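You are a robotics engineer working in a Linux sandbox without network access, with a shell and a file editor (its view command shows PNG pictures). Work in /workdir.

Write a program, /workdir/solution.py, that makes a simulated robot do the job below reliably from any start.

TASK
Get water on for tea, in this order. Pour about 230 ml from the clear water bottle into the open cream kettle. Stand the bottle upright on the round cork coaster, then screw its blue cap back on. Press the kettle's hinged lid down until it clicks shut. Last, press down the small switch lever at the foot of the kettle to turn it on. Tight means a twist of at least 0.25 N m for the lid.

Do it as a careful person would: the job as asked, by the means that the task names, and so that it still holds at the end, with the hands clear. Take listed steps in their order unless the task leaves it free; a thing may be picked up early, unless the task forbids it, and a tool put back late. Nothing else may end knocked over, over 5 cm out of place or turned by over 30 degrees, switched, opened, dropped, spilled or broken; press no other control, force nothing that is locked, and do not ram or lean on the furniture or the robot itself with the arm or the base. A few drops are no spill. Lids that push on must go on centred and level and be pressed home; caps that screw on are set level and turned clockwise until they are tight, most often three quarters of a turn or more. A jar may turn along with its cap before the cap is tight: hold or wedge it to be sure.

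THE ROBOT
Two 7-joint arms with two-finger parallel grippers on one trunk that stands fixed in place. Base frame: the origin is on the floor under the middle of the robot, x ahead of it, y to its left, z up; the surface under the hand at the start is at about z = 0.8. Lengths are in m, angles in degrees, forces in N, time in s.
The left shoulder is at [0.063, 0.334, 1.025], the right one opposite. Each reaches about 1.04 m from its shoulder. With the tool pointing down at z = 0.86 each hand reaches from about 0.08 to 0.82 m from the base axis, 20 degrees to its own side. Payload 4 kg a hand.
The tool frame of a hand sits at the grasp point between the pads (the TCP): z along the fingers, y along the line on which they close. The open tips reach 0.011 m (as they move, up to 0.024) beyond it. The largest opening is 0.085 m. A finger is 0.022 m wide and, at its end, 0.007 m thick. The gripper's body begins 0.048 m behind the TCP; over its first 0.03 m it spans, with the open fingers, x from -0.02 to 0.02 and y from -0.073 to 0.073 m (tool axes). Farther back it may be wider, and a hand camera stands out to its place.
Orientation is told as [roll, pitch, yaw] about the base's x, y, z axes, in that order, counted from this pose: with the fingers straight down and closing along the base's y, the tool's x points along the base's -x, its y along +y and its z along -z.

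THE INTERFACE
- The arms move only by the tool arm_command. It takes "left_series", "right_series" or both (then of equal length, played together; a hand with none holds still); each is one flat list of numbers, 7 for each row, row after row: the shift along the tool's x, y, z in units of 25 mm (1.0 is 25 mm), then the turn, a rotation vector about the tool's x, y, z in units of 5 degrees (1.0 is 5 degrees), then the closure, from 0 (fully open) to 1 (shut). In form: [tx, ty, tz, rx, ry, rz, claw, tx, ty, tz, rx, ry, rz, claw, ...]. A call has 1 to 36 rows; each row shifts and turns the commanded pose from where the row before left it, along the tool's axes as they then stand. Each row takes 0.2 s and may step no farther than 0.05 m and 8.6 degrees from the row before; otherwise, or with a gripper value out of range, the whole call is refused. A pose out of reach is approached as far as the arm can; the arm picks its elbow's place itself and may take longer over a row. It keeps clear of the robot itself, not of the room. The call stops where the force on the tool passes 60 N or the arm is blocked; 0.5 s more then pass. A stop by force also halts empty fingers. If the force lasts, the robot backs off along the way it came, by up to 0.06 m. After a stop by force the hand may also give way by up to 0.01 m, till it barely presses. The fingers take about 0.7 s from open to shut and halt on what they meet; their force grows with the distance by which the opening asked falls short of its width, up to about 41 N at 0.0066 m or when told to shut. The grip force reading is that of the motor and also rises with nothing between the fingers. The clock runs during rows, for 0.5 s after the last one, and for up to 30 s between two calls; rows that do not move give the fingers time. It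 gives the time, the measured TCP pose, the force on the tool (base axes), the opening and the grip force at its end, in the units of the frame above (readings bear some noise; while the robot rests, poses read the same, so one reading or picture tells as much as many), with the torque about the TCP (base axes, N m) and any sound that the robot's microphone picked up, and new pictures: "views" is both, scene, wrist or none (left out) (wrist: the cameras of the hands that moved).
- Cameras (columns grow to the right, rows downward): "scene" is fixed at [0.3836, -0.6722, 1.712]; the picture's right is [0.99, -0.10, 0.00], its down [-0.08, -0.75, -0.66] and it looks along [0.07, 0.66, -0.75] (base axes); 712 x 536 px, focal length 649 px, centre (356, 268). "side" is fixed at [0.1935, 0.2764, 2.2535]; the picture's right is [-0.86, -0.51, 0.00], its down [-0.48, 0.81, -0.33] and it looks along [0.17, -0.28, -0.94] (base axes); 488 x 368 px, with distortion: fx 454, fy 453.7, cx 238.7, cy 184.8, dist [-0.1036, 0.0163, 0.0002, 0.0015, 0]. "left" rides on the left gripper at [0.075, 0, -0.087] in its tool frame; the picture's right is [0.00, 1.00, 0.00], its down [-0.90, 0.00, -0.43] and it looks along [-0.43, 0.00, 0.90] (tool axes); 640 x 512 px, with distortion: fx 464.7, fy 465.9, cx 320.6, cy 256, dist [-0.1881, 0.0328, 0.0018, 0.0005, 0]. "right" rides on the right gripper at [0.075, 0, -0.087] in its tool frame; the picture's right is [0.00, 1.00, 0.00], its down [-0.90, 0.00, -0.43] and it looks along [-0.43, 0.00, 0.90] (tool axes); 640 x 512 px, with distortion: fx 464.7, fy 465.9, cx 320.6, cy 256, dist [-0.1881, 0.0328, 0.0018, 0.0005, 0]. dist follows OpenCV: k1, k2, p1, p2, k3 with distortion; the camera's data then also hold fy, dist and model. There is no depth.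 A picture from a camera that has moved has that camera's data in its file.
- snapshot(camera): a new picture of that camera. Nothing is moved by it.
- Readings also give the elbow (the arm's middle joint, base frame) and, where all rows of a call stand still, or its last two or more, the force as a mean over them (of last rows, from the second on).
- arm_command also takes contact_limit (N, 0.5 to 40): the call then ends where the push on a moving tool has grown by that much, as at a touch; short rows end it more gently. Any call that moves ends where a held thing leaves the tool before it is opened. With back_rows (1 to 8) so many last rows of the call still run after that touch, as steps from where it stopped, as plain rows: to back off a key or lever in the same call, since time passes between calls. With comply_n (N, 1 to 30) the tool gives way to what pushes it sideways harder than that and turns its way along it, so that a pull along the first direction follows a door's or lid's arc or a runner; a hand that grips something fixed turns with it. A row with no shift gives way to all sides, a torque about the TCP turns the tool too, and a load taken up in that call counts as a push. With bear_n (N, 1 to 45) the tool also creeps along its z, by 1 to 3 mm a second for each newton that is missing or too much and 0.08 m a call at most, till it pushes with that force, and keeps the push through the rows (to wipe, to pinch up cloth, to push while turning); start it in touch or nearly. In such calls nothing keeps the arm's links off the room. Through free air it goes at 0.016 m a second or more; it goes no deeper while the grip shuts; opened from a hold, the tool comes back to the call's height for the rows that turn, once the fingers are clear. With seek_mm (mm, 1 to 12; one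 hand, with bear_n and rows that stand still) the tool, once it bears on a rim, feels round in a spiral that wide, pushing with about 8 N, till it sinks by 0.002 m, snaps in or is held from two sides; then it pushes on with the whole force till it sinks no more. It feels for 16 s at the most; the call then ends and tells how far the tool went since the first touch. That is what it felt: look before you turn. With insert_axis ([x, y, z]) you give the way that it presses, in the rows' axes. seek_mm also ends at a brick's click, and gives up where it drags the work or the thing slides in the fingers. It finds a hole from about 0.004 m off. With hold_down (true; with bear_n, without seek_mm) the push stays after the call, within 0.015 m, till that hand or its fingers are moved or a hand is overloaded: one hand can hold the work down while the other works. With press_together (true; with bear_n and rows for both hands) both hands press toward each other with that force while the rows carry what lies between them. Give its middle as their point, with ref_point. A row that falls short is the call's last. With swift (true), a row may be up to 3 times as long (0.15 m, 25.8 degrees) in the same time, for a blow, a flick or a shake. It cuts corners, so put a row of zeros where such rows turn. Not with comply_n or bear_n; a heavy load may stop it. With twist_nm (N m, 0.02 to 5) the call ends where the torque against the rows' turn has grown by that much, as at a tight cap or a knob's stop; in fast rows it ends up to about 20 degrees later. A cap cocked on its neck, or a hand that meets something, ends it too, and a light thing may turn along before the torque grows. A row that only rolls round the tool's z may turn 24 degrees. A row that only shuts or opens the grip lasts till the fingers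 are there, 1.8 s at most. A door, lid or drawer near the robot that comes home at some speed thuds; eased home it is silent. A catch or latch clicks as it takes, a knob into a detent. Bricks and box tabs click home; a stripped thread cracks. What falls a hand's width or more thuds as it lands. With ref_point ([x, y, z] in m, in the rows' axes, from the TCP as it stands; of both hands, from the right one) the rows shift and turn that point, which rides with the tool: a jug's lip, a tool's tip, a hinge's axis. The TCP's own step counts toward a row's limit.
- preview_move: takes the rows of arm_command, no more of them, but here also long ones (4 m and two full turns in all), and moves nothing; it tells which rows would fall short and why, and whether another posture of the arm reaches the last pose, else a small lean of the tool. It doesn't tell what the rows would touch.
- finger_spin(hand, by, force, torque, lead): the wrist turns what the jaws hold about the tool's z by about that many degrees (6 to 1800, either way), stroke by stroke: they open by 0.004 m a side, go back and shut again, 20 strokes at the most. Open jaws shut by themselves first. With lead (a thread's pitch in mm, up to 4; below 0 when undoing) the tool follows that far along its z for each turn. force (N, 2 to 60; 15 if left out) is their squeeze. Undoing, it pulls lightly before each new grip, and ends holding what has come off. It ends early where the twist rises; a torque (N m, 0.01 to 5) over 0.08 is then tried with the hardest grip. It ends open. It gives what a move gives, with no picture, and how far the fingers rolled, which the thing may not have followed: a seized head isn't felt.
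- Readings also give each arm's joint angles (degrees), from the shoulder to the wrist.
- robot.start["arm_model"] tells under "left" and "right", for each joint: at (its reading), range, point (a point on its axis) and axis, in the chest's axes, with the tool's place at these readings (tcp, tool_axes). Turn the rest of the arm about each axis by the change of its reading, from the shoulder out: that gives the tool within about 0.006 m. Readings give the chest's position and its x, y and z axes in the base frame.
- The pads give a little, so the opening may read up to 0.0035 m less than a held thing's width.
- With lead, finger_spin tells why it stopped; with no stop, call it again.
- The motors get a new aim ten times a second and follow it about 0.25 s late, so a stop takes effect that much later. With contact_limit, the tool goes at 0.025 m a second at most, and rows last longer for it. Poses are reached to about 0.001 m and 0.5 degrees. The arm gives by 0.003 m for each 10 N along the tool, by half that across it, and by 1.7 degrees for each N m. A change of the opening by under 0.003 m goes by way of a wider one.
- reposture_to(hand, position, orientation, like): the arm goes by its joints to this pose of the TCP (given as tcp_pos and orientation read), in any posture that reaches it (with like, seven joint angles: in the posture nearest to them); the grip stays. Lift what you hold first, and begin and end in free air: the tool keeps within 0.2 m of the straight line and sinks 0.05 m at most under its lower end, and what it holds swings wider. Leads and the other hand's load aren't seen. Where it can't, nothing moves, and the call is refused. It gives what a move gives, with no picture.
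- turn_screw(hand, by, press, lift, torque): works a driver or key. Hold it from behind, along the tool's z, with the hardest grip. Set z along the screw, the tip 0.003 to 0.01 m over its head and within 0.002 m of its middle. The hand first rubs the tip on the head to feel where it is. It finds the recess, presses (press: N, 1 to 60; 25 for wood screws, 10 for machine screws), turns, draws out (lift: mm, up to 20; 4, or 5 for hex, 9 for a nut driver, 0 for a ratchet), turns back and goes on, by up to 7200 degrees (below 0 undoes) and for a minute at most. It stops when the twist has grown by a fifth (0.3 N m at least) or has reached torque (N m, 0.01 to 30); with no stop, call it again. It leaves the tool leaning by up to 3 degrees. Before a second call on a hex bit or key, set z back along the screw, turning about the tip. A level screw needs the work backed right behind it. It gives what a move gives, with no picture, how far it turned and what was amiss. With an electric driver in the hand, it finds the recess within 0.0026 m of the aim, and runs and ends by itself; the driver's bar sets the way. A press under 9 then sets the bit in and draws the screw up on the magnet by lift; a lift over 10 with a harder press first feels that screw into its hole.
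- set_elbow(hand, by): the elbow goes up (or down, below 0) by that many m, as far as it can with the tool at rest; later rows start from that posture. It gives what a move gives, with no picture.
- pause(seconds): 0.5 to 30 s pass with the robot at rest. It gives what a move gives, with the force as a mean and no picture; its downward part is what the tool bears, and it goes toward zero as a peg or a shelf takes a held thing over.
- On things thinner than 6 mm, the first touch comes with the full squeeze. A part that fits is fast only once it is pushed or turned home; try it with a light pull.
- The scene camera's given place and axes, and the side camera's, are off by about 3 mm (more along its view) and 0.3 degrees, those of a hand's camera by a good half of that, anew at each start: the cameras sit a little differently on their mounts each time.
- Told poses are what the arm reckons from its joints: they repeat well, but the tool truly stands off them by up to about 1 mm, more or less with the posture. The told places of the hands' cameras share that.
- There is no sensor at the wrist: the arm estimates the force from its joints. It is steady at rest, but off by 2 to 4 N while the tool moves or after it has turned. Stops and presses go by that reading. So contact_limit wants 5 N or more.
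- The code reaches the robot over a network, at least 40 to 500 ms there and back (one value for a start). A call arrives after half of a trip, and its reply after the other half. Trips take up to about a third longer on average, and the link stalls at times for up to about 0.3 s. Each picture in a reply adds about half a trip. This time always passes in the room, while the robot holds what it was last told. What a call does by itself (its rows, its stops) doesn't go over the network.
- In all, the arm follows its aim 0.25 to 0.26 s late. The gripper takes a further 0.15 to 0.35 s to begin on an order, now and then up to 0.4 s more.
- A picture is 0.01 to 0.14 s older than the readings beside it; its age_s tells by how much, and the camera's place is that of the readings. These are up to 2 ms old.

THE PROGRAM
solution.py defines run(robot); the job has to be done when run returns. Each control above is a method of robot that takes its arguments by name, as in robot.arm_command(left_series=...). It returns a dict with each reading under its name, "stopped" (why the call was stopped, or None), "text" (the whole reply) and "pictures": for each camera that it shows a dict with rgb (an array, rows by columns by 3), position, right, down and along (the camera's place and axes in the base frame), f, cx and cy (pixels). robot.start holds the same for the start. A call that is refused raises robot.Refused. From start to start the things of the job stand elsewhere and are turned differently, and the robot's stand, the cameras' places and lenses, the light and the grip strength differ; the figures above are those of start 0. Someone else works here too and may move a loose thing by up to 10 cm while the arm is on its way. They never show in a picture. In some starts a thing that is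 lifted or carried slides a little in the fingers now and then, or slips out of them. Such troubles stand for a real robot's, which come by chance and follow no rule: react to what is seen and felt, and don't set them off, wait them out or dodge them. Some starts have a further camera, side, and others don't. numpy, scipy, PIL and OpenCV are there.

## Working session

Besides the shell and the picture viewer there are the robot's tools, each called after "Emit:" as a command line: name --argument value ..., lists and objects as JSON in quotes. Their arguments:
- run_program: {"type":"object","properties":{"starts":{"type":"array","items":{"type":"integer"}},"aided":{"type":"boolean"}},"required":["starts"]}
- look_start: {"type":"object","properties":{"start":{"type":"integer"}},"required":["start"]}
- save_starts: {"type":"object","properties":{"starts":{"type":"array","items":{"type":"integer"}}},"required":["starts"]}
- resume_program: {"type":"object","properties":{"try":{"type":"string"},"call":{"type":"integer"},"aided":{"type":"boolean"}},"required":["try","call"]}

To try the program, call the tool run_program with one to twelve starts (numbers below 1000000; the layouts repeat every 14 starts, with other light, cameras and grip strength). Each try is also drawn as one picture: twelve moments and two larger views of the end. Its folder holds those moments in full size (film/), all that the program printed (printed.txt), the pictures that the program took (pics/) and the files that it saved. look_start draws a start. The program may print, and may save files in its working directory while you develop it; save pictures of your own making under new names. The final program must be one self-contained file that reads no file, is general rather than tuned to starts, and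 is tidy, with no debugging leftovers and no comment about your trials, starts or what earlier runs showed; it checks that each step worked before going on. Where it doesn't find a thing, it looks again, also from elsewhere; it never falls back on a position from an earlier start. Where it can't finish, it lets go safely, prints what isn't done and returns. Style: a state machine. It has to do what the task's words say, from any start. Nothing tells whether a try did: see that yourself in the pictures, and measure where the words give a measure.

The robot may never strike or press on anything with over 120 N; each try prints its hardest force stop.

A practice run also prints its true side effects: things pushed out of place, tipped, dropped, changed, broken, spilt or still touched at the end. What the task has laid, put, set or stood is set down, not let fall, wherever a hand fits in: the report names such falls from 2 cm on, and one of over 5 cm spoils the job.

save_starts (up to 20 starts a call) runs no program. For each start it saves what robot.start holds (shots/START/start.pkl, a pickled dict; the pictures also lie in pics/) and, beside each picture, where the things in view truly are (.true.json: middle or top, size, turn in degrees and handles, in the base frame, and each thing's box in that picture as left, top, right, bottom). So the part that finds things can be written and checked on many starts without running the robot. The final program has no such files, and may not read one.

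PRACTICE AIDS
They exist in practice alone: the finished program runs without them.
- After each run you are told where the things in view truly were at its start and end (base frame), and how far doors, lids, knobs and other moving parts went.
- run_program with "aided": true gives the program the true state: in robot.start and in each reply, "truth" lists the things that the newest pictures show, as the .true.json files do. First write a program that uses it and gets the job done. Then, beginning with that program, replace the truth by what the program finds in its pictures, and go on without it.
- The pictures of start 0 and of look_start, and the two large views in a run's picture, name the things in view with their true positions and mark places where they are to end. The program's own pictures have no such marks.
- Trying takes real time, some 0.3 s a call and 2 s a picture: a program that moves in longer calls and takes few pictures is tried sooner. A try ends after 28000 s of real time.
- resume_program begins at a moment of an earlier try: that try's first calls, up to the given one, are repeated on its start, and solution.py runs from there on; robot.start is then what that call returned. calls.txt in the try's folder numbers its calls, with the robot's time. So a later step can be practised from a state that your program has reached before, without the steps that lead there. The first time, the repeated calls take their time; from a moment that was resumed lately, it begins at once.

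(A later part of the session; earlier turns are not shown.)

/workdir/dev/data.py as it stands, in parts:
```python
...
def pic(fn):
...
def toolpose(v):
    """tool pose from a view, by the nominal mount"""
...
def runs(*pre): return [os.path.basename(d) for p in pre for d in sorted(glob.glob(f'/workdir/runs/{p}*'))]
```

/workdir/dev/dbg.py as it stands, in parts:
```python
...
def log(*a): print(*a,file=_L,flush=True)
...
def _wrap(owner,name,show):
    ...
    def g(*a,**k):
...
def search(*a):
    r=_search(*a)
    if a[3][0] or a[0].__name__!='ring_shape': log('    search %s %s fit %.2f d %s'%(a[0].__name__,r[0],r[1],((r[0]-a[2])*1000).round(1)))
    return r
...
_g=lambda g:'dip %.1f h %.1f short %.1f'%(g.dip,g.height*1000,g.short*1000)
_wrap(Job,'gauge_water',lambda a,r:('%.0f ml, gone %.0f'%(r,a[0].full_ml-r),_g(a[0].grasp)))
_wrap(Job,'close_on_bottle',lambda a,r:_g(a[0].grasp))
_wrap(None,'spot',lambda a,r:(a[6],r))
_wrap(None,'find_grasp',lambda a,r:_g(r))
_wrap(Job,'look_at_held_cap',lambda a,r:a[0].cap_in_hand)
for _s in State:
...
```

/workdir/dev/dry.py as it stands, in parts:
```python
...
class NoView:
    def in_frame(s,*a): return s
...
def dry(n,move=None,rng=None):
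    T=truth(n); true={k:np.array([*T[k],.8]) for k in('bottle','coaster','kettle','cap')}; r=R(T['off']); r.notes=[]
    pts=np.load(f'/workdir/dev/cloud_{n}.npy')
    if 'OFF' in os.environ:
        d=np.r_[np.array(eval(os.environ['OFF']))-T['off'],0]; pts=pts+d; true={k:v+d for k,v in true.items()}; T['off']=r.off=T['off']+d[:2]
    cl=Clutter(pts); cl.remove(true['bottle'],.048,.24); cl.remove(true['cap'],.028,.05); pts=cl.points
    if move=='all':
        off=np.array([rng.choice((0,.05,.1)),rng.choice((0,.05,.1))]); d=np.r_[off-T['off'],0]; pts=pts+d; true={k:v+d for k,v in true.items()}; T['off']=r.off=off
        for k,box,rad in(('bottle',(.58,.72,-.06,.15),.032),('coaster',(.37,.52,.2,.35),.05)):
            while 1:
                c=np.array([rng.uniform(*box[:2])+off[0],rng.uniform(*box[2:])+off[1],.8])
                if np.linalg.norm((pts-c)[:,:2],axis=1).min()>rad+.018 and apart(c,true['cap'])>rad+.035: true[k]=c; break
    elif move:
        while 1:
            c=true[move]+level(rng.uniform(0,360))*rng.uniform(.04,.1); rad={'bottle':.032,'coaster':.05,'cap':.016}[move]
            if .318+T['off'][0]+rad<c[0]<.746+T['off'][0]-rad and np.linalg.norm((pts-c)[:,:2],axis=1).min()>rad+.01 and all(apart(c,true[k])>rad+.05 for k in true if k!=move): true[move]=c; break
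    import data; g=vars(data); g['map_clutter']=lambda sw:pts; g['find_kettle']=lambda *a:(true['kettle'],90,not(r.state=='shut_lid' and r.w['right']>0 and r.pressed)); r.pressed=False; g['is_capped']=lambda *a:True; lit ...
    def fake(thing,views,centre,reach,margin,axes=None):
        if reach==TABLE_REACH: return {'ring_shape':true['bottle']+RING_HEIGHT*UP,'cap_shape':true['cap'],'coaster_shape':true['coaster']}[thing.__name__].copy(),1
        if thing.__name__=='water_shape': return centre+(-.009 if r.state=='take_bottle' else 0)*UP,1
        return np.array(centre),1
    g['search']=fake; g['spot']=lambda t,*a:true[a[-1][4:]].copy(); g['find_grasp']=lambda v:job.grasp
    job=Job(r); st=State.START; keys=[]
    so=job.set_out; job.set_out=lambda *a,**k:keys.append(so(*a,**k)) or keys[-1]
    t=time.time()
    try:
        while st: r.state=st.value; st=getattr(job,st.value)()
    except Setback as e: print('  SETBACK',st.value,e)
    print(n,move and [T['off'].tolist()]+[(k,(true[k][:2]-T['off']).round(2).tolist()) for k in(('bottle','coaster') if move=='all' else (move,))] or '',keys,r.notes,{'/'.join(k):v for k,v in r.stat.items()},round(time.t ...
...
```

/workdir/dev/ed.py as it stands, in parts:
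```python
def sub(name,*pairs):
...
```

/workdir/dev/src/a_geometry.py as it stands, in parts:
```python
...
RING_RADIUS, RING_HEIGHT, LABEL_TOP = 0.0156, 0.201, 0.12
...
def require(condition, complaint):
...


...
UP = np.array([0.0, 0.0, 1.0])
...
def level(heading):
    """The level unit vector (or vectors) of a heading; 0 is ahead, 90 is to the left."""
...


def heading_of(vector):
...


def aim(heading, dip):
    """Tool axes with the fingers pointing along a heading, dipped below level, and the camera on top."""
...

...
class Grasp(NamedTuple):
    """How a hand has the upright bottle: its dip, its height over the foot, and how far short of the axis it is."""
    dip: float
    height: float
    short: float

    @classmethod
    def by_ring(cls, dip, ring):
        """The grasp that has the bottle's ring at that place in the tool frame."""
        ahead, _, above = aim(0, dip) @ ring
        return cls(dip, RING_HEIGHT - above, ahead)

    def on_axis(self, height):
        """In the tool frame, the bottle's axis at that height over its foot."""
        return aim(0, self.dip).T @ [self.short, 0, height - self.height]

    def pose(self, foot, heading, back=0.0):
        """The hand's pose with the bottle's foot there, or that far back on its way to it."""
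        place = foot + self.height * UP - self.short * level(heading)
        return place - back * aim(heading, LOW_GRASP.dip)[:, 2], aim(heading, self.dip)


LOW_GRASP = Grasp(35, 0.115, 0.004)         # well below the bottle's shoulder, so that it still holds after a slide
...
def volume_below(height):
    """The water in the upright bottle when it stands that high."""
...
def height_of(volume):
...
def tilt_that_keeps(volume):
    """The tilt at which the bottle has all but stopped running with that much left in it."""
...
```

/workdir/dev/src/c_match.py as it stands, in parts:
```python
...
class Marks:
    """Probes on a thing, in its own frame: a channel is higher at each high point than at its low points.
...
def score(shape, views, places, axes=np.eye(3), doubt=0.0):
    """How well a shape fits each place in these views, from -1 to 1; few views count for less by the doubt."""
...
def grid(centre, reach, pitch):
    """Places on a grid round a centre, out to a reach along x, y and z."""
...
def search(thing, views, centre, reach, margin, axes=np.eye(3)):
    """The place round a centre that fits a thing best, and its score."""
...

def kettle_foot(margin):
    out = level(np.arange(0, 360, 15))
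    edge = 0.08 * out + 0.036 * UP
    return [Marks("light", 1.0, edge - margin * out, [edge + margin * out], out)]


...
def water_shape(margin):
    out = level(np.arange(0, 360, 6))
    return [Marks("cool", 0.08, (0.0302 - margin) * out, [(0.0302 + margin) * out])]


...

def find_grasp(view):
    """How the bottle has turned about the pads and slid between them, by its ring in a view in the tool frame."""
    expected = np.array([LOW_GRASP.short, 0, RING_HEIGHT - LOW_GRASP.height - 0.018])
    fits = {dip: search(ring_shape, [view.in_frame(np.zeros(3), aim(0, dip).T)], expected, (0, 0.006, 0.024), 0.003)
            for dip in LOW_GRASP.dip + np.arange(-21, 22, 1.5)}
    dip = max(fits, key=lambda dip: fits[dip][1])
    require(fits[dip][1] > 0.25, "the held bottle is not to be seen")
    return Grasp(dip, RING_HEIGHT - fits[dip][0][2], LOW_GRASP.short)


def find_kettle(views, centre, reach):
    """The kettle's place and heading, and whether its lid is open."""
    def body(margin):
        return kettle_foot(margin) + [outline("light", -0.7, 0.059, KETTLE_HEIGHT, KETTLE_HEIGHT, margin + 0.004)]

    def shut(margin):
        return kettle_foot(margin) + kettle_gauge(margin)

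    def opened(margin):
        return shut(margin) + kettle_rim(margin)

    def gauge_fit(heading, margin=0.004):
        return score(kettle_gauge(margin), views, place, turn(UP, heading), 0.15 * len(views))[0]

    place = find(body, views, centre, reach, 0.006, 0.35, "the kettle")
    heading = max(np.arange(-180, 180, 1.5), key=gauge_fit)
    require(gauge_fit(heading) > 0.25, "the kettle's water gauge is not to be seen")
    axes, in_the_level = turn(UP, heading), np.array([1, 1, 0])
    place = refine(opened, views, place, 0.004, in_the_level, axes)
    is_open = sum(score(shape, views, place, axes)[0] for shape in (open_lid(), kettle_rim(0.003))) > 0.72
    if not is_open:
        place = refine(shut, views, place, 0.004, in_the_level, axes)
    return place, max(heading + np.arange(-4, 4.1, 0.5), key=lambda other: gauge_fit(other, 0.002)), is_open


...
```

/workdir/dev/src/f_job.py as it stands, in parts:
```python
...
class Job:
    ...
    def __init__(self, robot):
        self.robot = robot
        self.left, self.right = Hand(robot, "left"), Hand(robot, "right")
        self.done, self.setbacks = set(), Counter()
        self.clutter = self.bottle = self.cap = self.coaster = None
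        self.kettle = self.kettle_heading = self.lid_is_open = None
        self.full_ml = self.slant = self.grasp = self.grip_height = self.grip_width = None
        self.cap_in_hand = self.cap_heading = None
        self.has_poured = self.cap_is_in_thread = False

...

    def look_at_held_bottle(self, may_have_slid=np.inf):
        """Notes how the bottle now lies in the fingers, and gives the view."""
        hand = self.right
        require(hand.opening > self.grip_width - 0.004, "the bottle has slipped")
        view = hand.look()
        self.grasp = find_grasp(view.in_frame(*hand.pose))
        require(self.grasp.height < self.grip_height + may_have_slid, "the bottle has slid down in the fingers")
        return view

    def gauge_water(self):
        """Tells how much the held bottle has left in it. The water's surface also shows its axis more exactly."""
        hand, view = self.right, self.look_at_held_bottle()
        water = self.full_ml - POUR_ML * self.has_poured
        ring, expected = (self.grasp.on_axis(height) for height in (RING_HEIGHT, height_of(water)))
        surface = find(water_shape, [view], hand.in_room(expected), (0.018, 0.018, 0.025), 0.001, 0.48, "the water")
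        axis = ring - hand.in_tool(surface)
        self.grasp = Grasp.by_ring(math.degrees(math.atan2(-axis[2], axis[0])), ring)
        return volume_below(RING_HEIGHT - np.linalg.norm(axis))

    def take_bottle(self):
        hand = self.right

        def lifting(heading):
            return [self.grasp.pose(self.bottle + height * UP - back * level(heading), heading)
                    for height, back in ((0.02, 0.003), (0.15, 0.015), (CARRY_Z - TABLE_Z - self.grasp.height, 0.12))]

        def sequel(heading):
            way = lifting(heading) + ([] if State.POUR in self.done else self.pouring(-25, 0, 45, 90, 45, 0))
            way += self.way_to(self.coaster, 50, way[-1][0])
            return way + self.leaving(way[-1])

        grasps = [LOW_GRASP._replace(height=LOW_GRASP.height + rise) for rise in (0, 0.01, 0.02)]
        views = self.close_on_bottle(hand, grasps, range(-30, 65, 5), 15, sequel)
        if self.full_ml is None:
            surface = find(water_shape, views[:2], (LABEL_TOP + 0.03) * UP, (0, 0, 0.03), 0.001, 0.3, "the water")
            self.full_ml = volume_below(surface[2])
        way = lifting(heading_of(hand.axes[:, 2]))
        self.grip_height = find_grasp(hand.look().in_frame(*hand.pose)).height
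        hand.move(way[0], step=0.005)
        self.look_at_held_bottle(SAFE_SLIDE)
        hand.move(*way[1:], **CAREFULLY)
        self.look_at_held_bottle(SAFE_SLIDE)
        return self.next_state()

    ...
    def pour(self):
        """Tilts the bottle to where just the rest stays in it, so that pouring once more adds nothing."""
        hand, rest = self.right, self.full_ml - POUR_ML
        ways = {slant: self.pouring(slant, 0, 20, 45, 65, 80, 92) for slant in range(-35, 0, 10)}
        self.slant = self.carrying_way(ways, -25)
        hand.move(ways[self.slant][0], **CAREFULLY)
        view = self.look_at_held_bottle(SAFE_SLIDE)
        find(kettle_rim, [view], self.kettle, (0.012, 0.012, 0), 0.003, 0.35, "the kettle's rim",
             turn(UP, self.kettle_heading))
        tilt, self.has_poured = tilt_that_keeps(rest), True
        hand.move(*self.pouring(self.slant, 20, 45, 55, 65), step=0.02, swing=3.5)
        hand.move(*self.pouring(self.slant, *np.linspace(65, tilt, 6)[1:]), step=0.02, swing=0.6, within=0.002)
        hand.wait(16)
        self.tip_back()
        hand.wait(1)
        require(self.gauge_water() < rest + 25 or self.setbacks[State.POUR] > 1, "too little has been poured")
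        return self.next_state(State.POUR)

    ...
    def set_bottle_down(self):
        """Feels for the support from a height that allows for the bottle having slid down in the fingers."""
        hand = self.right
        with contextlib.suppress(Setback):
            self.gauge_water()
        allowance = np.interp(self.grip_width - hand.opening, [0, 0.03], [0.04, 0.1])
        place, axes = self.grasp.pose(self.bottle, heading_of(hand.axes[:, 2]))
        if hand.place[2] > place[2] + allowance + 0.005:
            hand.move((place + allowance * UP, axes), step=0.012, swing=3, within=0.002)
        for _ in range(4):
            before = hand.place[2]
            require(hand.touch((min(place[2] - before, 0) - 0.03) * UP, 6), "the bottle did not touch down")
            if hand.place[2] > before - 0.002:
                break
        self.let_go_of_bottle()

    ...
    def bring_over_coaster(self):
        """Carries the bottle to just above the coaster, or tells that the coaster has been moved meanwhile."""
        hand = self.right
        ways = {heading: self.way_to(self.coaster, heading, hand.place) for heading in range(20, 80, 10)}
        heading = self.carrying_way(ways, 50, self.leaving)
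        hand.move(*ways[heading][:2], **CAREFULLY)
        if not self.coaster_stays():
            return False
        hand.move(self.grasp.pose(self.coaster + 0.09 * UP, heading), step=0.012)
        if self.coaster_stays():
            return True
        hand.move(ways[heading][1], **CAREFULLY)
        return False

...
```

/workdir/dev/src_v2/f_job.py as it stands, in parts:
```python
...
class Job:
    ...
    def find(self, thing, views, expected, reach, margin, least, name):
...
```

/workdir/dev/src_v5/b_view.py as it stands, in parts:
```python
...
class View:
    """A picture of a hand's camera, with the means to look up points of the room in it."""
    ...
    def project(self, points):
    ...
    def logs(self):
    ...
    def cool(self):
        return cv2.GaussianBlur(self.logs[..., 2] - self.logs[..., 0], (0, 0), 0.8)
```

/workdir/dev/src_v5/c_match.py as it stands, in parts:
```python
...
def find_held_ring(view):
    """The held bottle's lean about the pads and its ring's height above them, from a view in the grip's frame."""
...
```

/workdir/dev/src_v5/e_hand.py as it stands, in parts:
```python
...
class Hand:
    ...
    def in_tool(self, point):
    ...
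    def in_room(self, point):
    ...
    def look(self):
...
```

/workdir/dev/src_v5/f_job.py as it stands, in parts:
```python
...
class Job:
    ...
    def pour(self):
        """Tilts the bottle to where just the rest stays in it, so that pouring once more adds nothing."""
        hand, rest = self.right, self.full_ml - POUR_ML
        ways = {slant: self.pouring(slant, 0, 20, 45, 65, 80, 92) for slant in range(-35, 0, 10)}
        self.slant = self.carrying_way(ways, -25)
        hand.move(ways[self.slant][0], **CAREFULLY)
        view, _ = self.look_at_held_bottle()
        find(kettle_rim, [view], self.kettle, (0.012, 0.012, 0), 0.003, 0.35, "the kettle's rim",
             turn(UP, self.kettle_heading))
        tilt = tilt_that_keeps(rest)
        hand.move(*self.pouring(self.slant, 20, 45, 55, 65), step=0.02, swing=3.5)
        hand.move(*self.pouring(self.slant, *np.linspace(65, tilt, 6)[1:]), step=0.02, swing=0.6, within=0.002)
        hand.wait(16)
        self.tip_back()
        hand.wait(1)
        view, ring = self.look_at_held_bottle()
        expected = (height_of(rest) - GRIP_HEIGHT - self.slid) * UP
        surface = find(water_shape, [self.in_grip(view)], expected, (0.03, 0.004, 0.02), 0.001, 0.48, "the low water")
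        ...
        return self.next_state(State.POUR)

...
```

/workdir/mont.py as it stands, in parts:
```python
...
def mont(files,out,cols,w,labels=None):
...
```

View /workdir/v/m.png

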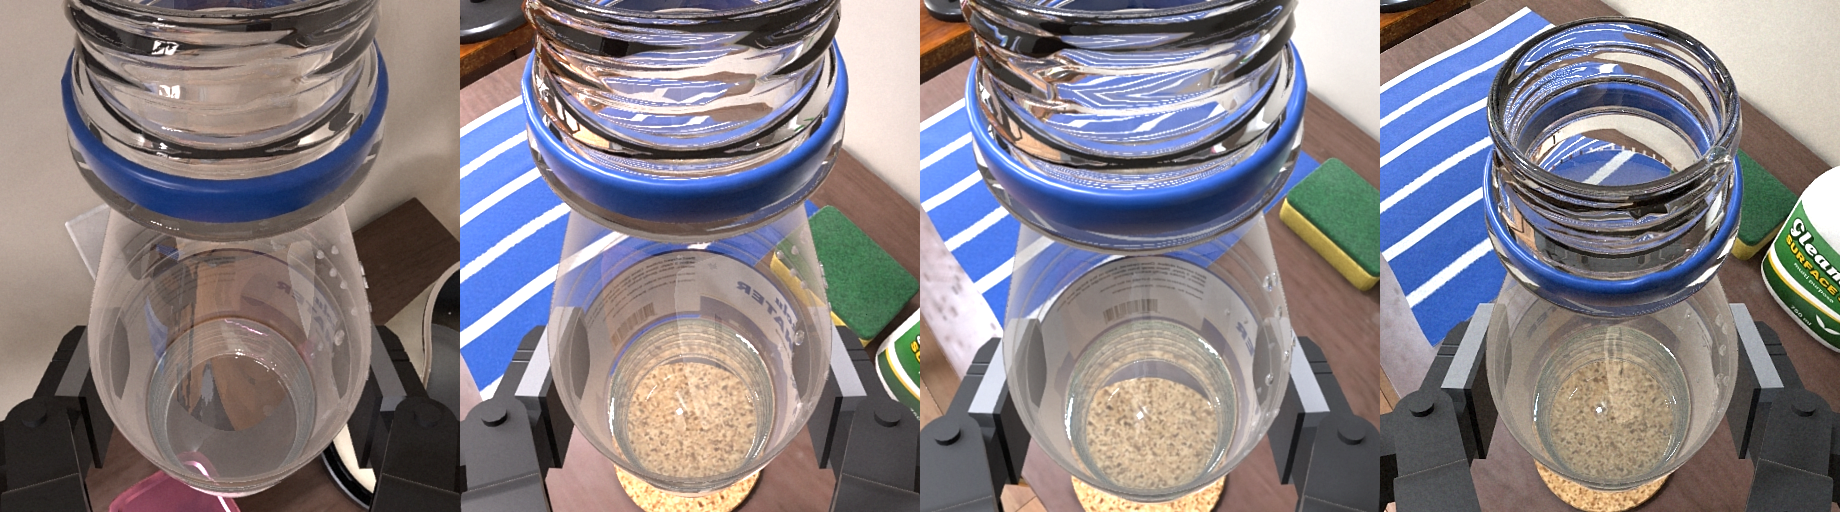

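```bash
cd /workdir/dev; cat > t55.py <<'EOF'
from data import *
def held(run):
    d='/workdir/runs/'+run; L=open(d+'/log.txt').read().split('\n'); F=[f for f in sorted(glob.glob(d+'/pics/*_right.png')) if '/000_' not in f]; out=[]; st=None
    for i,l in enumerate(L):
        if l.startswith('=='): st=l.split()[1]
        if re.match(r'\d+ snap right',l):
            f=F.pop(0); t=[x for x in L[i+1:i+9] if 'TRUE ahead' in x or re.match(r'\d',x)][:1]
            if t and 'TRUE' in t[0] and st in('take_bottle','pour'):
                v=View(pic(f),.059); p,R=toolpose(v); out.append((st,f,v,p,R,[float(x) for x in re.findall(r'-?[\d.]+',t[0])]))
    return out
if __name__=='__main__':
  ims=[]
  for run in runs('031'):
    for st,f,v,p,R,T in held(run)[:5]:
        if st=='take_bottle' and ims and ims[-1][0]==run: continue
        g=v.in_frame(p,R@aim(0,35).T)
        pl,fit=search(ring_shape,[g],np.array([.004,0,.078]),(.018,.006,.018),.003)
        print(run[4:],st[:4],T,(pl*1000).round(1),round(fit,2))
        if st=='take_bottle':
            im=np.clip(v.rgb*2,0,255).astype('u1').copy()
            for r,z in((.0156,-.0015),(.014,.0015)):
                for q in g.project(pl+r*level(np.arange(0,360,5))+z*UP): cv2.circle(im,tuple(q.round().astype(int)),1,(255,255,0),-1)
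            ims.append((run,im[:290,100:540,::-1]))
  mont([i for _,i in ims],'/workdir/v/m.png',3,560)
EOF
python3 t55.py
```

```text
start52 take [5.0, 1.0, -9.0, 1.0, 35.1] [ 5.1  1.7 86.6] 0.6
start52 pour [4.0, 0.0, -9.0, 1.0, 35.0] [ 4.8  1.6 86.6] 0.56
start52 pour [5.0, -0.0, -9.0, 2.0, 33.5] [ 4.7  1.6 86.7] 0.57
start53 take [5.0, -1.0, -9.0, 1.0, 35.1] [ 7.4 -2.6 84.8] 0.64
start53 pour [5.0, -2.0, -8.0, 1.0, 33.6] [ 7.9 -2.5 83.8] 0.55
start53 pour [5.0, -1.0, -9.0, 1.0, 33.6] [ 7.6 -2.5 84.7] 0.59
start56 take [6.0, 0.0, -9.0, 0.0, 34.8] [ 9.4  0.4 79.8] 0.55
start56 pour [7.0, 1.0, -12.0, 4.0, 30.8] [ 9.4 -0.5 76.6] 0.6
start56 pour [7.0, -0.0, -14.0, 3.0, 31.9] [ 8.9  0.2 74.4] 0.68
start59 take [9.0, -1.0, -9.0, 0.0, 35.0] [10.9 -2.  78.5] 0.51
start59 pour [9.0, -1.0, -9.0, 2.0, 33.2] [ 9.3 -1.6 80.9] 0.64
start59 pour [9.0, -0.0, -9.0, 3.0, 32.1] [ 9.5 -1.6 81. ] 0.63
start60 take [9.0, 0.0, -10.0, 0.0, 34.7] [ 6.4  1.4 83.2] 0.66
start60 pour [9.0, 0.0, -10.0, 1.0, 35.3] [ 6.4  1.4 83.1] 0.57
start60 pour [9.0, 0.0, -10.0, 0.0, 34.7] [ 6.2  1.3 83.5] 0.64
start63 take [6.0, -0.0, -9.0, 0.0, 35.1] [ 6.8  0.6 83.2] 0.67
start63 pour [7.0, -0.0, -10.0, 1.0, 33.7] [ 7.9  0.4 82.5] 0.66
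start63 pour [7.0, -1.0, -9.0, 1.0, 33.4] [ 8.3  0.6 82.3] 0.61
```

View /workdir/v/m.png

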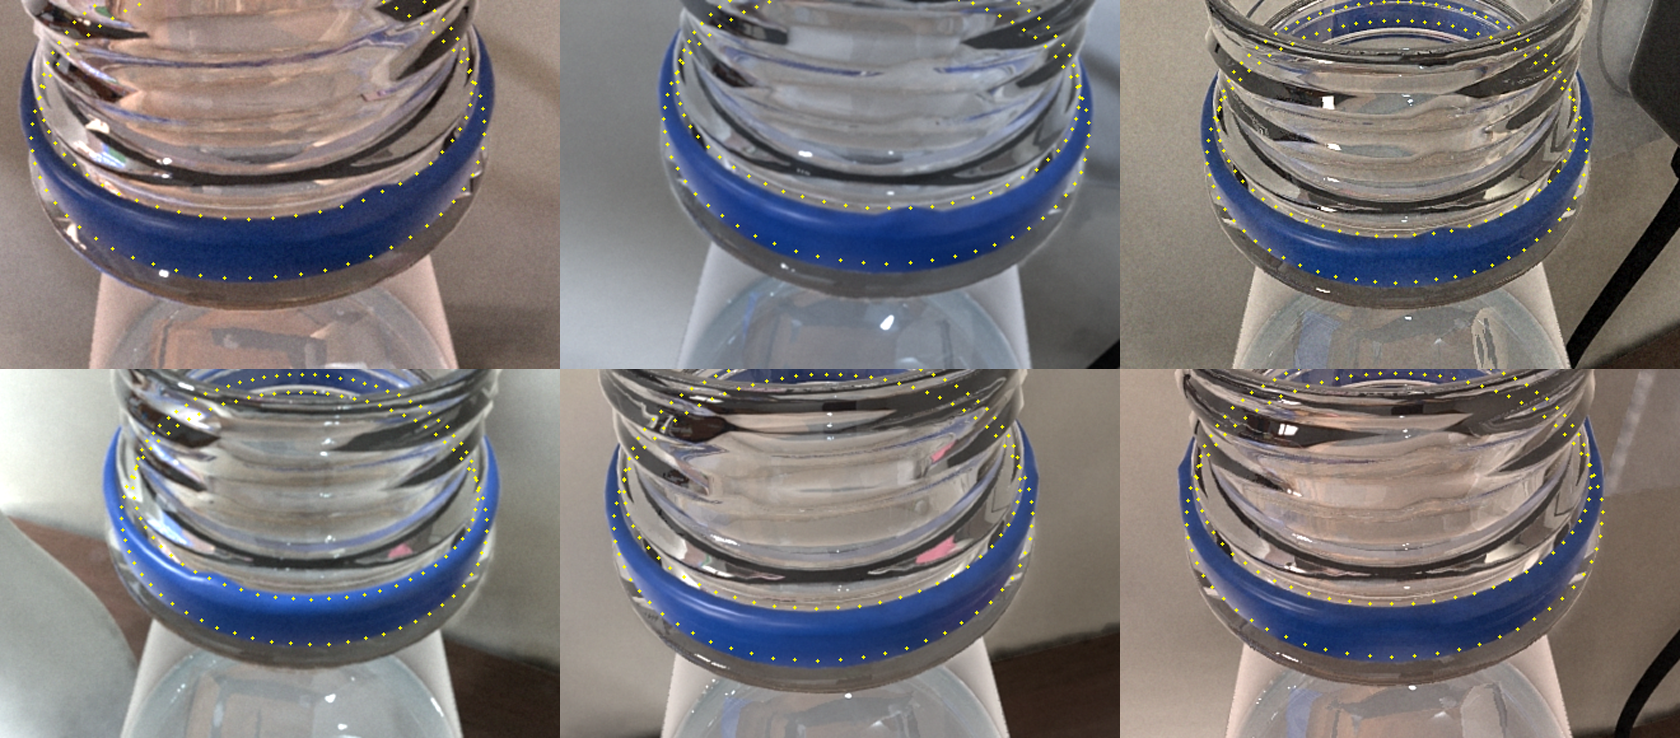

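```bash
cd /workdir/dev; cat > t56.py <<'EOF'
from t55 import *
import matplotlib; matplotlib.use('Agg'); import matplotlib.pyplot as plt
EOF
python3 -c "import matplotlib" 2>&1 | tail -1; cat > t56.py <<'EOF'
from t55 import *
ims=[]
for run in runs('031'):
    for st,f,v,p,R,T in [h for h in held(run) if h[0]=='pour'][1::2]:
        hd=heading_of(R[:,2]); foot=p+(T[0]*level(hd)+T[1]*level(hd+90)+(T[2]-106.5)*UP)/1000
        v.teal=cv2.GaussianBlur(v.logs[...,1]-v.logs[...,0],(0,0),.8); v.green=cv2.GaussianBlur(v.logs[...,1]-.75*v.logs[...,0]-.25*v.logs[...,2],(0,0),.8)
        out=level(np.arange(0,360,6)); zs=np.arange(.048,.082,.002)
        for ch,c in(('cool',.08),('teal',.05),('green',.03)):
            sh=[Marks(ch,c,.0292*out,[.0312*out])]
            print(run[9:],'%5s'%ch,*['%3d'%(100*score(sh,[v],grid(foot+z*UP,(.012,.012,0),.0005)).max()) for z in zs])
        c=v.project(foot+.06*UP).astype(int); im=v.rgb[max(c[1]-120,0):c[1]+120,c[0]-120:c[0]+120]; ims.append(np.clip(im/im.mean()*120,0,255).astype('u1')[...,::-1])
print('        ',*['%3d'%round(z*1000) for z in zs],height_of(173))
mont(ims,'/workdir/v/m.png',4,440)
EOF
python3 t56.py
```

```text
ModuleNotFoundError: No module named 'matplotlib'
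52  cool  31  32  33  35  38  41  44  58  77  86  84  74  63  63  61  56  50
52  teal  34  35  35  38  42  42  47  53  66  79  83  80  65  63  61  59  58
52 green  36  37  39  37  40  41  47  52  61  76  82  82  67  61  62  61  64
52  cool  34  37  38  41  49  63  74  81  83  79  68  46  42  42  41  40  42
52  teal  28  30  31  34  38  52  65  75  80  79  68  43  35  40  44  44  48
52 green  31  36  36  35  35  47  62  71  76  75  64  41  33  41  46  45  55
53  cool  34  37  52  61  67  67  65  65  65  63  66  62  56  52  45  44  43
53  teal  39  43  48  56  64  67  78  79  75  69  65  64  61  59  51  46  46
53 green  42  45  51  53  62  67  84  86  81  72  64  63  66  65  61  55  53
56  cool  36  39  42  55  67  71  69  62  57  64  67  66  61  55  47  47  47
56  teal  40  47  48  53  64  68  71  75  74  70  70  68  68  61  52  51  54
56 green  43  49  48  51  64  67  77  78  76  70  68  68  66  61  54  55  60
59  cool  39  45  56  61  61  64  63  60  60  64  66  60  55  47  41  38  39
59  teal  45  47  56  62  64  67  74  75  70  67  66  65  59  55  50  47  45
59 green  45  47  53  62  65  72  78  80  74  68  67  64  62  58  54  51  52
60  cool  35  35  35  38  42  45  52  65  72  67  56  57  60  64  65  64  64
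60  teal  37  40  45  45  43  45  51  64  71  69  68  72  70  69  67  66  66
60 green  39  41  47  47  44  45  50  64  71  71  71  76  71  67  65  65  66
63  cool  35  38  46  63  78  79  74  55  52  60  64  66  58  48  45  47  46
63  teal  39  41  46  56  72  76  75  63  67  70  66  67  62  54  51  51  49
63 green  44  42  46  55  70  74  75  70  70  73  65  66  63  62  56  52  49
          48  50  52  54  56  58  60  62  64  66  68  70  72  74  76  78  80 0.06163130415953926
```

View /workdir/v/m.png

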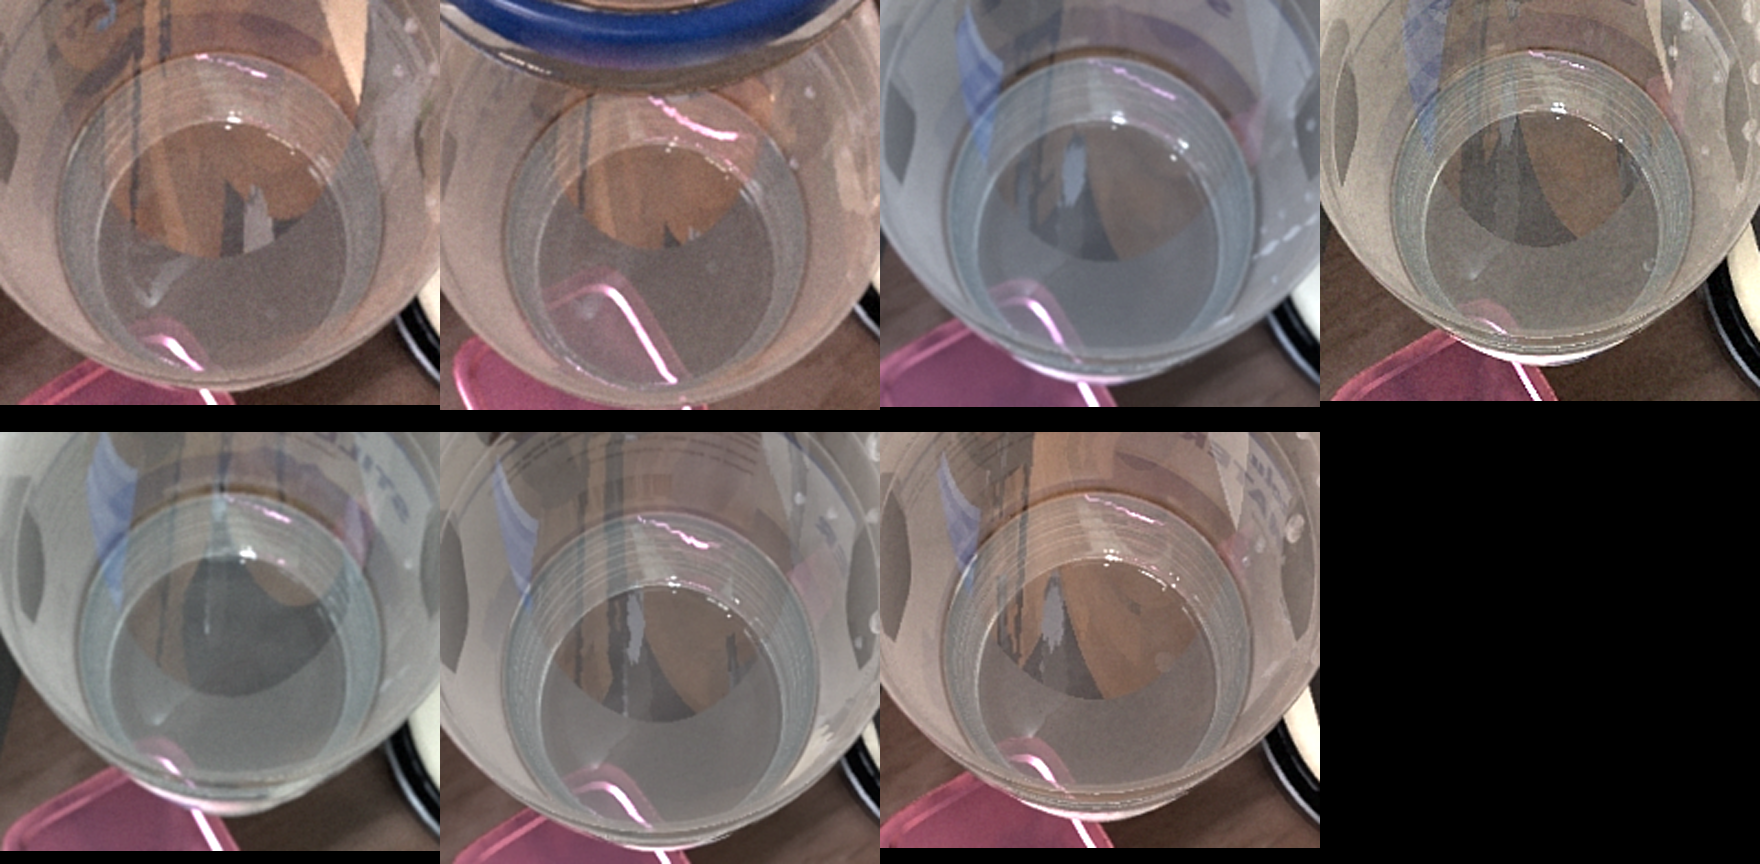

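```bash
cd /workdir/dev; cat > t57.py <<'EOF'
from data import *
res={}
for run in runs('031','025'):
    d='/workdir/runs/'+run; L=open(d+'/log.txt').read(); F=[f for f in sorted(glob.glob(d+'/pics/*_right.png')) if '/000_' not in f][5:7]
    P=[np.array([float(x) for x in m.split()]) for m in re.findall(r'search ring_shape \[(.*?)\]',L.split('== take_bottle')[1])[:2]]
    V=[View(pic(f),.085) for f in F]
    for v in V: v.teal=cv2.GaussianBlur(v.logs[...,1]-v.logs[...,0],(0,0),.8); v.cool
    V=[v.in_frame(p-RING_HEIGHT*UP,np.eye(3)) for v,p in zip(V,P)]
    for ch,c in(('cool',.08),('teal',.05)):
        out=level(np.arange(0,360,6)); pl,fit=search(lambda m:[Marks(ch,c,(.0302-m)*out,[(.0302+m)*out])],V,.15*UP,(0,0,.03),.001)
        res.setdefault((run[:3],ch),[]).append('%.0f/%.2f'%(volume_below(pl[2]),fit))
for k,v in res.items(): print(k,*v)
EOF
python3 t57.py; sed -n '/== take_bottle/,/== take_cap/p' ../runs/031_start52/log.txt | grep -E "==|find_grasp|TRUE|gauge|SETBACK" | tr -d "'," | sed -E 's/^ +//; s/search //; s/\[ *[-0-9. ]*\] fit/fit/' | cut -c1-100 | sed -n '19,42p' | tr '\n' ';' | sed 's/;==/\n==/g'
```

```text
('031', 'cool') 402/0.61 402/0.59 405/0.60 405/0.57 401/0.61 403/0.62
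('031', 'teal') 402/0.65 401/0.60 404/0.51 404/0.58 401/0.63 403/0.58
('025', 'cool') 404/0.56 405/0.53 404/0.58 403/0.65 403/0.64 402/0.67 403/0.57 402/0.54 403/0.71 405/0.63 404/0.62 405/0.48
('025', 'teal') 403/0.51 404/0.48 403/0.52 403/0.66 402/0.61 402/0.70 403/0.57 401/0.51 402/0.70 404/0.55 404/0.57 405/0.43
== survey after call 66 cpu 38 full 401.68804561669856
== take_bottle after call 88 cpu 68 full 401.68804561669856;TRUE ahead 5 left 1 up -18 tilt 1 handdip 34.9;find_grasp dip 35.0 h 123.2 short 4.0;TRUE ahead 5 left 1 up -18 tilt 1 handdip 34.9;find_grasp dip 35.0 h 123.2 short 4.0;TRUE ahead 4 left 0 up -21 tilt 1 handdip 35.2;find_grasp dip 36.5 h 127.1 short 4.0
== pour after call 103 cpu 73 full 401.68804561669856;TRUE ahead 2 left 1 up -20 tilt 1 handdip 36.4;find_grasp dip 38.0 h 124.9 short 4.0;TRUE ahead 3 left 0 up -19 tilt 2 handdip 37.9;find_grasp dip 36.5 h 126.0 short 4.0;gauge_water (182 ml gone 219 dip 35.3 h 126.0 short 2.4)
== stand_bottle after call 117 cpu 75 full 401.68804561669856;TRUE ahead 2 left 1 up -21 tilt 1 handdip 35.6;find_grasp dip 21.5 h 135.8 short 4.0;gauge_water (187 ml gone 215 dip 27.3 h 136.6 short 10.6);!! SETBACK stand_bottle the bottle is off the coaster
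== recover after call 131 cpu 77 full 401.68804561669856
== survey after call 137 cpu 77 full 401.68804561669856
== take_bottle after call 159 cpu 106 full 401.68804561669856;TRUE ahead 4 left 1 up -10 tilt 1 handdip 35.1;find_grasp dip 33.5 h 118.8 short 4.0;
```

```bash
cd /workdir/dev; cat > t58.py <<'EOF'
from t55 import *
D=[[h for h in held(run)][:5] for run in runs('031')]
def mk(Ro,Ri,zo,zi,span,k):
    def shape(margin):
        a=np.linspace(-span,span,25); out=level(180+a); c=np.cos(np.radians(a))[:,None]
        away=out-k*c*UP; away/=np.linalg.norm(away,axis=1)[:,None]
        outer,inner=Ro*out-zo*c*UP,Ri*out+zi*UP
        if margin>.002: return [Marks('blue',.25,(outer+inner)/2,[outer+margin*away,inner-margin*away])]
        m=.5*margin
        return [Marks('blue',.6,e-s*away,[e+s*away]) for e,s in((outer,m),(inner,-m))]
    return shape
for name,sh in [('old',ring_shape)]+[(p,mk(*p)) for p in [(.0156,.014,.0015,.0015,90,.65),(.0156,.0145,.0015,.0015,90,.65),(.0156,.0145,.0018,.0018,100,.65),(.0156,.015,.002,.0015,100,.65),(.0158,.0145,.0018,.0018,80,.65)]]:
    E=[];f_=[]
    for H in D:
        e=[]
        for st,f,v,p,R,T in H:
            g=v.in_frame(p,R@aim(0,35).T); pl,fit=search(sh,[g],np.array([.004,0,.07]),(.021,.006,.024),.003); f_.append(fit)
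            lean=np.radians(T[4]-35); x=T[0]*np.cos(lean)-T[2]*np.sin(lean); e.append(pl[[0,2]]*1000-[x,T[2]+94.5])
        E.append(e)
    E=np.array(E); print(name,'bias',E.mean((0,1)).round(1),'between',E.mean(1).std(0).round(1),'within',(E-E.mean(1)[:,None]).std((0,1)).round(2),'max',np.abs(E-E[:,:1]).max((0,1)).round(1),'fit',np.min(f_).round(2),np.mean(f_).round(2))
EOF
python3 t58.py
```

```text
old bias [ 1.  -2.3] between [1.9 2.4] within [0.43 0.74] max [1.5 3.6] fit 0.52 0.62
(0.0156, 0.014, 0.0015, 0.0015, 90, 0.65) bias [ 0.4 -1.8] between [1.9 2.4] within [0.36 0.37] max [1.1 1.1] fit 0.91 0.99
(0.0156, 0.0145, 0.0015, 0.0015, 90, 0.65) bias [ 1.3 -2.2] between [1.9 2.4] within [0.35 0.4 ] max [1.1 1.1] fit 0.96 0.99
(0.0156, 0.0145, 0.0018, 0.0018, 100, 0.65) bias [ 1.2 -2.5] between [1.9 2.3] within [0.35 0.45] max [1.1 1.3] fit 0.84 0.89
(0.0156, 0.015, 0.002, 0.0015, 100, 0.65) bias [ 2.7 -3.4] between [1.9 2.7] within [0.82 1.42] max [4.5 8. ] fit 0.48 0.84
(0.0158, 0.0145, 0.0018, 0.0018, 80, 0.65) bias [ 1.6 -3.1] between [1.9 2.5] within [0.38 0.39] max [1.  1.2] fit 1.0 1.0
```

```bash
cd /workdir/dev; cat > /tmp/e.py <<'EOF'
import sys; sys.path.insert(0,'/workdir/dev')
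from ed import sub
sub('a',('    @classmethod\n    def by_ring','    def on_axis'),'''    @classmethod
    def by_axis(cls, ring, lower):
        """The grasp that has the bottle's ring, and a lower point of its axis, at these places in the tool frame."""
        dip = math.degrees(math.atan2(lower[2] - ring[2], ring[0] - lower[0]))
        ahead, _, above = aim(0, dip) @ ring
        return cls(dip, RING_HEIGHT - above, ahead)

''')
sub('b',"self.logs[..., 2] - self.logs[..., 0], (0, 0), 0.8)","self.logs[..., 1:].mean(axis=2) - self.logs[..., 0], (0, 0), 0.8)")
sub('c','Marks("cool", 0.08,','Marks("cool", 0.065,',
'def kettle_foot(margin):','''def near_ring_shape(margin):
    """The near half of that ring, which is all that the camera of the hand that holds the bottle sees of it."""
    out = level(np.linspace(95, 265, 25))
    away = out + 0.65 * out[:, :1] * UP
    outer, inner = RING_RADIUS * out + 0.0015 * out[:, :1] * UP, 0.014 * out + 0.0015 * UP
    if margin > 0.002:
        return [Marks("blue", 0.25, (outer + inner) / 2, [outer + margin * away, inner - margin * away])]
    return [Marks("blue", 0.6, edge - step * away, [edge + step * away])
            for edge, step in ((outer, margin / 2), (inner, -margin / 2))]


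def kettle_foot(margin):''',
('def find_grasp(view):','def find_kettle('),'''def find_held_ring(view, dip):
    """The ring's place in a view in the tool frame, when the hand has the bottle at about that dip."""
    axes = aim(0, dip).T
    return axes @ find(near_ring_shape, [view.in_frame(np.zeros(3), axes)], LOW_GRASP.on_axis(RING_HEIGHT - 0.018) @ axes,
                       (0.027, 0.006, 0.024), 0.003, 0.45, "the held bottle")


''')
sub('f',
('    def look_at_held_bottle','    def take_bottle'),'''    def look_at_held_bottle(self, may_have_slid=np.inf):
        """Notes how the bottle has turned about the pads and slid between them, and gives the view."""
        hand = self.right
        require(hand.opening > self.grip_width - 0.004, "the bottle has slipped")
        view, pivot = hand.look(), self.grasp.on_axis(self.grasp.height)
        for _ in range(2):
            self.grasp = Grasp.by_axis(find_held_ring(view.in_frame(*hand.pose), self.grasp.dip), pivot)
        require(self.grasp.height < self.grip_height + may_have_slid, "the bottle has slid down in the fingers")
        return view

    def water_left(self, expected):
        """Gauges the water in the held bottle. Its surface also shows the bottle's axis better than the pads do."""
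        hand, view = self.right, self.look_at_held_bottle()
        ring, surface = (self.grasp.on_axis(height) for height in (RING_HEIGHT, height_of(expected)))
        seen = find(water_shape, [view], hand.in_room(surface), (0.015, 0.015, 0.025), 0.001, 0.48, "the low water")
        self.grasp = Grasp.by_axis(ring, hand.in_tool(seen))
        return volume_below(RING_HEIGHT - np.linalg.norm(hand.in_room(ring) - seen))

''',
"        self.grip_height = find_grasp(hand.look().in_frame(*hand.pose)).height\n",
'''        ring = find_held_ring(hand.look().in_frame(*hand.pose), self.grasp.dip)
        self.grasp = Grasp.by_axis(ring, ring - UP @ hand.axes)
        self.grip_height = self.grasp.height
''',
"        tilt, self.has_poured = tilt_that_keeps(rest), True\n","        tilt = tilt_that_keeps(rest)\n",
"self.gauge_water() < rest + 25 or","self.water_left(rest) < rest + 30 or",
"        with contextlib.suppress(Setback):\n            self.gauge_water()\n","",
"self.has_poured = self.cap_is_in_thread","self.cap_is_in_thread",
"self.coaster + 0.09 * UP, heading), step=0.012)","self.coaster + 0.08 * UP, heading), step=0.012)")
sub('dry.py',"g['find_grasp']=lambda v:job.grasp","g['find_held_ring']=lambda v,d:job.grasp.on_axis(RING_HEIGHT)")
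sub('dbg.py',"_wrap(Job,'gauge_water',","_wrap(Job,'look_at_held_bottle',lambda a,r:_g(a[0].grasp)+' slid %.1f'%(1000*(a[0].grasp.height-a[0].grip_height)))\n_wrap(Job,'water_left',",
"_wrap(None,'find_grasp',lambda a,r:_g(r))\n","","if a[3][0] or a[0].__name__!='ring_shape': log","log")
EOF
python3 /tmp/e.py; awk 'length>120 {print FILENAME": "$0}' src/*.py; cat x_faults.py; sed -n '/def take_bottle/,/def way_to/p' src/f_job.py
```

```text
src/c_match.py:     return axes @ find(near_ring_shape, [view.in_frame(np.zeros(3), axes)], LOW_GRASP.on_axis(RING_HEIGHT - 0.018) @ axes,

# ---- injected faults (development only)
_LAY={0:((.716,-.034),(.428,.259)),2:((.669,.131),(.408,.293)),3:((.701,.12),(.525,.263)),4:((.702,.113),(.447,.356))}
_F={'k':None,'armed':True}
_survey=Job.survey
def _s(self):
    r=_survey(self)
    if _F['k'] is None:
        k=[k for k in _LAY if apart(_LAY[k][0],self.bottle)<.015 and apart(_LAY[k][1],self.coaster)<.014]
        _F['k']=k[0] if k else -1; log('FAULT',_F['k']); print('fault',_F['k'])
    return r
Job.survey=_s
_grip=Hand.grip
def _g(self,closure):
    if self.side=='left' and closure==SHUT and self.place[2]<.85 and _F['k']>=0 and _F['armed']:
        _F['armed']=False; pose=self.pose
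        off={0:[0,0,-.004],2:[.005,0,0],3:[-.004,0,-.003],4:[0,0,.0012]}[_F['k']]
        self.move((self.in_room(np.array(off)),self.axes),within=.001); w=_grip(self,closure); self.place=pose[0]+0; log('INJECT',off)
        _in=self.in_tool; self.in_tool=lambda p:(self.__dict__.pop('in_tool'),_in(p),self.note(self.robot.pause(seconds=.5)))[1]
        return w
    return _grip(self,closure)
Hand.grip=_g
    def take_bottle(self):
        hand = self.right

        def lifting(heading):
            return [self.grasp.pose(self.bottle + height * UP - back * level(heading), heading)
                    for height, back in ((0.02, 0.003), (0.15, 0.015), (CARRY_Z - TABLE_Z - self.grasp.height, 0.12))]

        def sequel(heading):
            way = lifting(heading) + ([] if State.POUR in self.done else self.pouring(-25, 0, 45, 90, 45, 0))
            way += self.way_to(self.coaster, 50, way[-1][0])
            return way + self.leaving(way[-1])

        grasps = [LOW_GRASP._replace(height=LOW_GRASP.height + rise) for rise in (0, 0.01, 0.02)]
        views = self.close_on_bottle(hand, grasps, range(-30, 65, 5), 15, sequel)
        if self.full_ml is None:
            surface = find(water_shape, views[:2], (LABEL_TOP + 0.03) * UP, (0, 0, 0.03), 0.001, 0.3, "the water")
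            self.full_ml = volume_below(surface[2])
        way = lifting(heading_of(hand.axes[:, 2]))
        ring = find_held_ring(hand.look().in_frame(*hand.pose), self.grasp.dip)
        self.grasp = Grasp.by_axis(ring, ring - UP @ hand.axes)
        self.grip_height = self.grasp.height
        hand.move(way[0], step=0.005)
        self.look_at_held_bottle(SAFE_SLIDE)
        hand.move(*way[1:], **CAREFULLY)
        self.look_at_held_bottle(SAFE_SLIDE)
        return self.next_state()

    def pouring(self, slant, *tilts):
        """Poses that tilt the bottle toward the kettle, at a slant to its spout, the mouth over it once water runs.

        At first the camera faces the kettle. Then the fingers lie along the tilt's axis, so that the bottle's
        weight cannot turn it between the pads.
        """
        poses = []
        for tilt in tilts:
            heading = self.kettle_heading - 180 + np.interp(tilt, [0, 45], [-15, slant])
            place, axes = self.grasp.pose(-BOTTLE_HEIGHT * UP, heading + np.interp(tilt, [0, 45], [75, 90]))
            back = np.interp(tilt, [0, 45, 65], [0.17, 0.06, 0.018])
            height = KETTLE_HEIGHT + np.interp(tilt, [0, 45, 70, 88], [0.215, 0.165, 0.12, 0.1])
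            tipped = turn(level(heading + 90), tilt)
            poses.append((self.kettle - back * level(heading) + height * UP + tipped @ place, tipped @ axes))
        return poses

    def tip_back(self):
        """Rights a tilted bottle along the way by which it was tilted."""
        hand = self.right
        tilt = math.degrees(math.asin(min(abs(hand.axes[2, 1]), 1)))
        if tilt > 3:
            hand.move(*self.pouring(self.slant, *(less for less in (70, 65, 45, 20, 0) if less < tilt)), **CAREFULLY)

    def pour(self):
        """Tilts the bottle to where just the rest stays in it, so that pouring once more adds nothing."""
        hand, rest = self.right, self.full_ml - POUR_ML
        ways = {slant: self.pouring(slant, 0, 20, 45, 65, 80, 92) for slant in range(-35, 0, 10)}
        self.slant = self.carrying_way(ways, -25)
        hand.move(ways[self.slant][0], **CAREFULLY)
        view = self.look_at_held_bottle(SAFE_SLIDE)
        find(kettle_rim, [view], self.kettle, (0.012, 0.012, 0), 0.003, 0.35, "the kettle's rim",
             turn(UP, self.kettle_heading))
        tilt = tilt_that_keeps(rest)
        hand.move(*self.pouring(self.slant, 20, 45, 55, 65), step=0.02, swing=3.5)
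        hand.move(*self.pouring(self.slant, *np.linspace(65, tilt, 6)[1:]), step=0.02, swing=0.6, within=0.002)
        hand.wait(16)
        self.tip_back()
        hand.wait(1)
        require(self.water_left(rest) < rest + 30 or self.setbacks[State.POUR] > 1, "too little has been poured")
        return self.next_state(State.POUR)

    def way_to(self, foot, heading, start):
```

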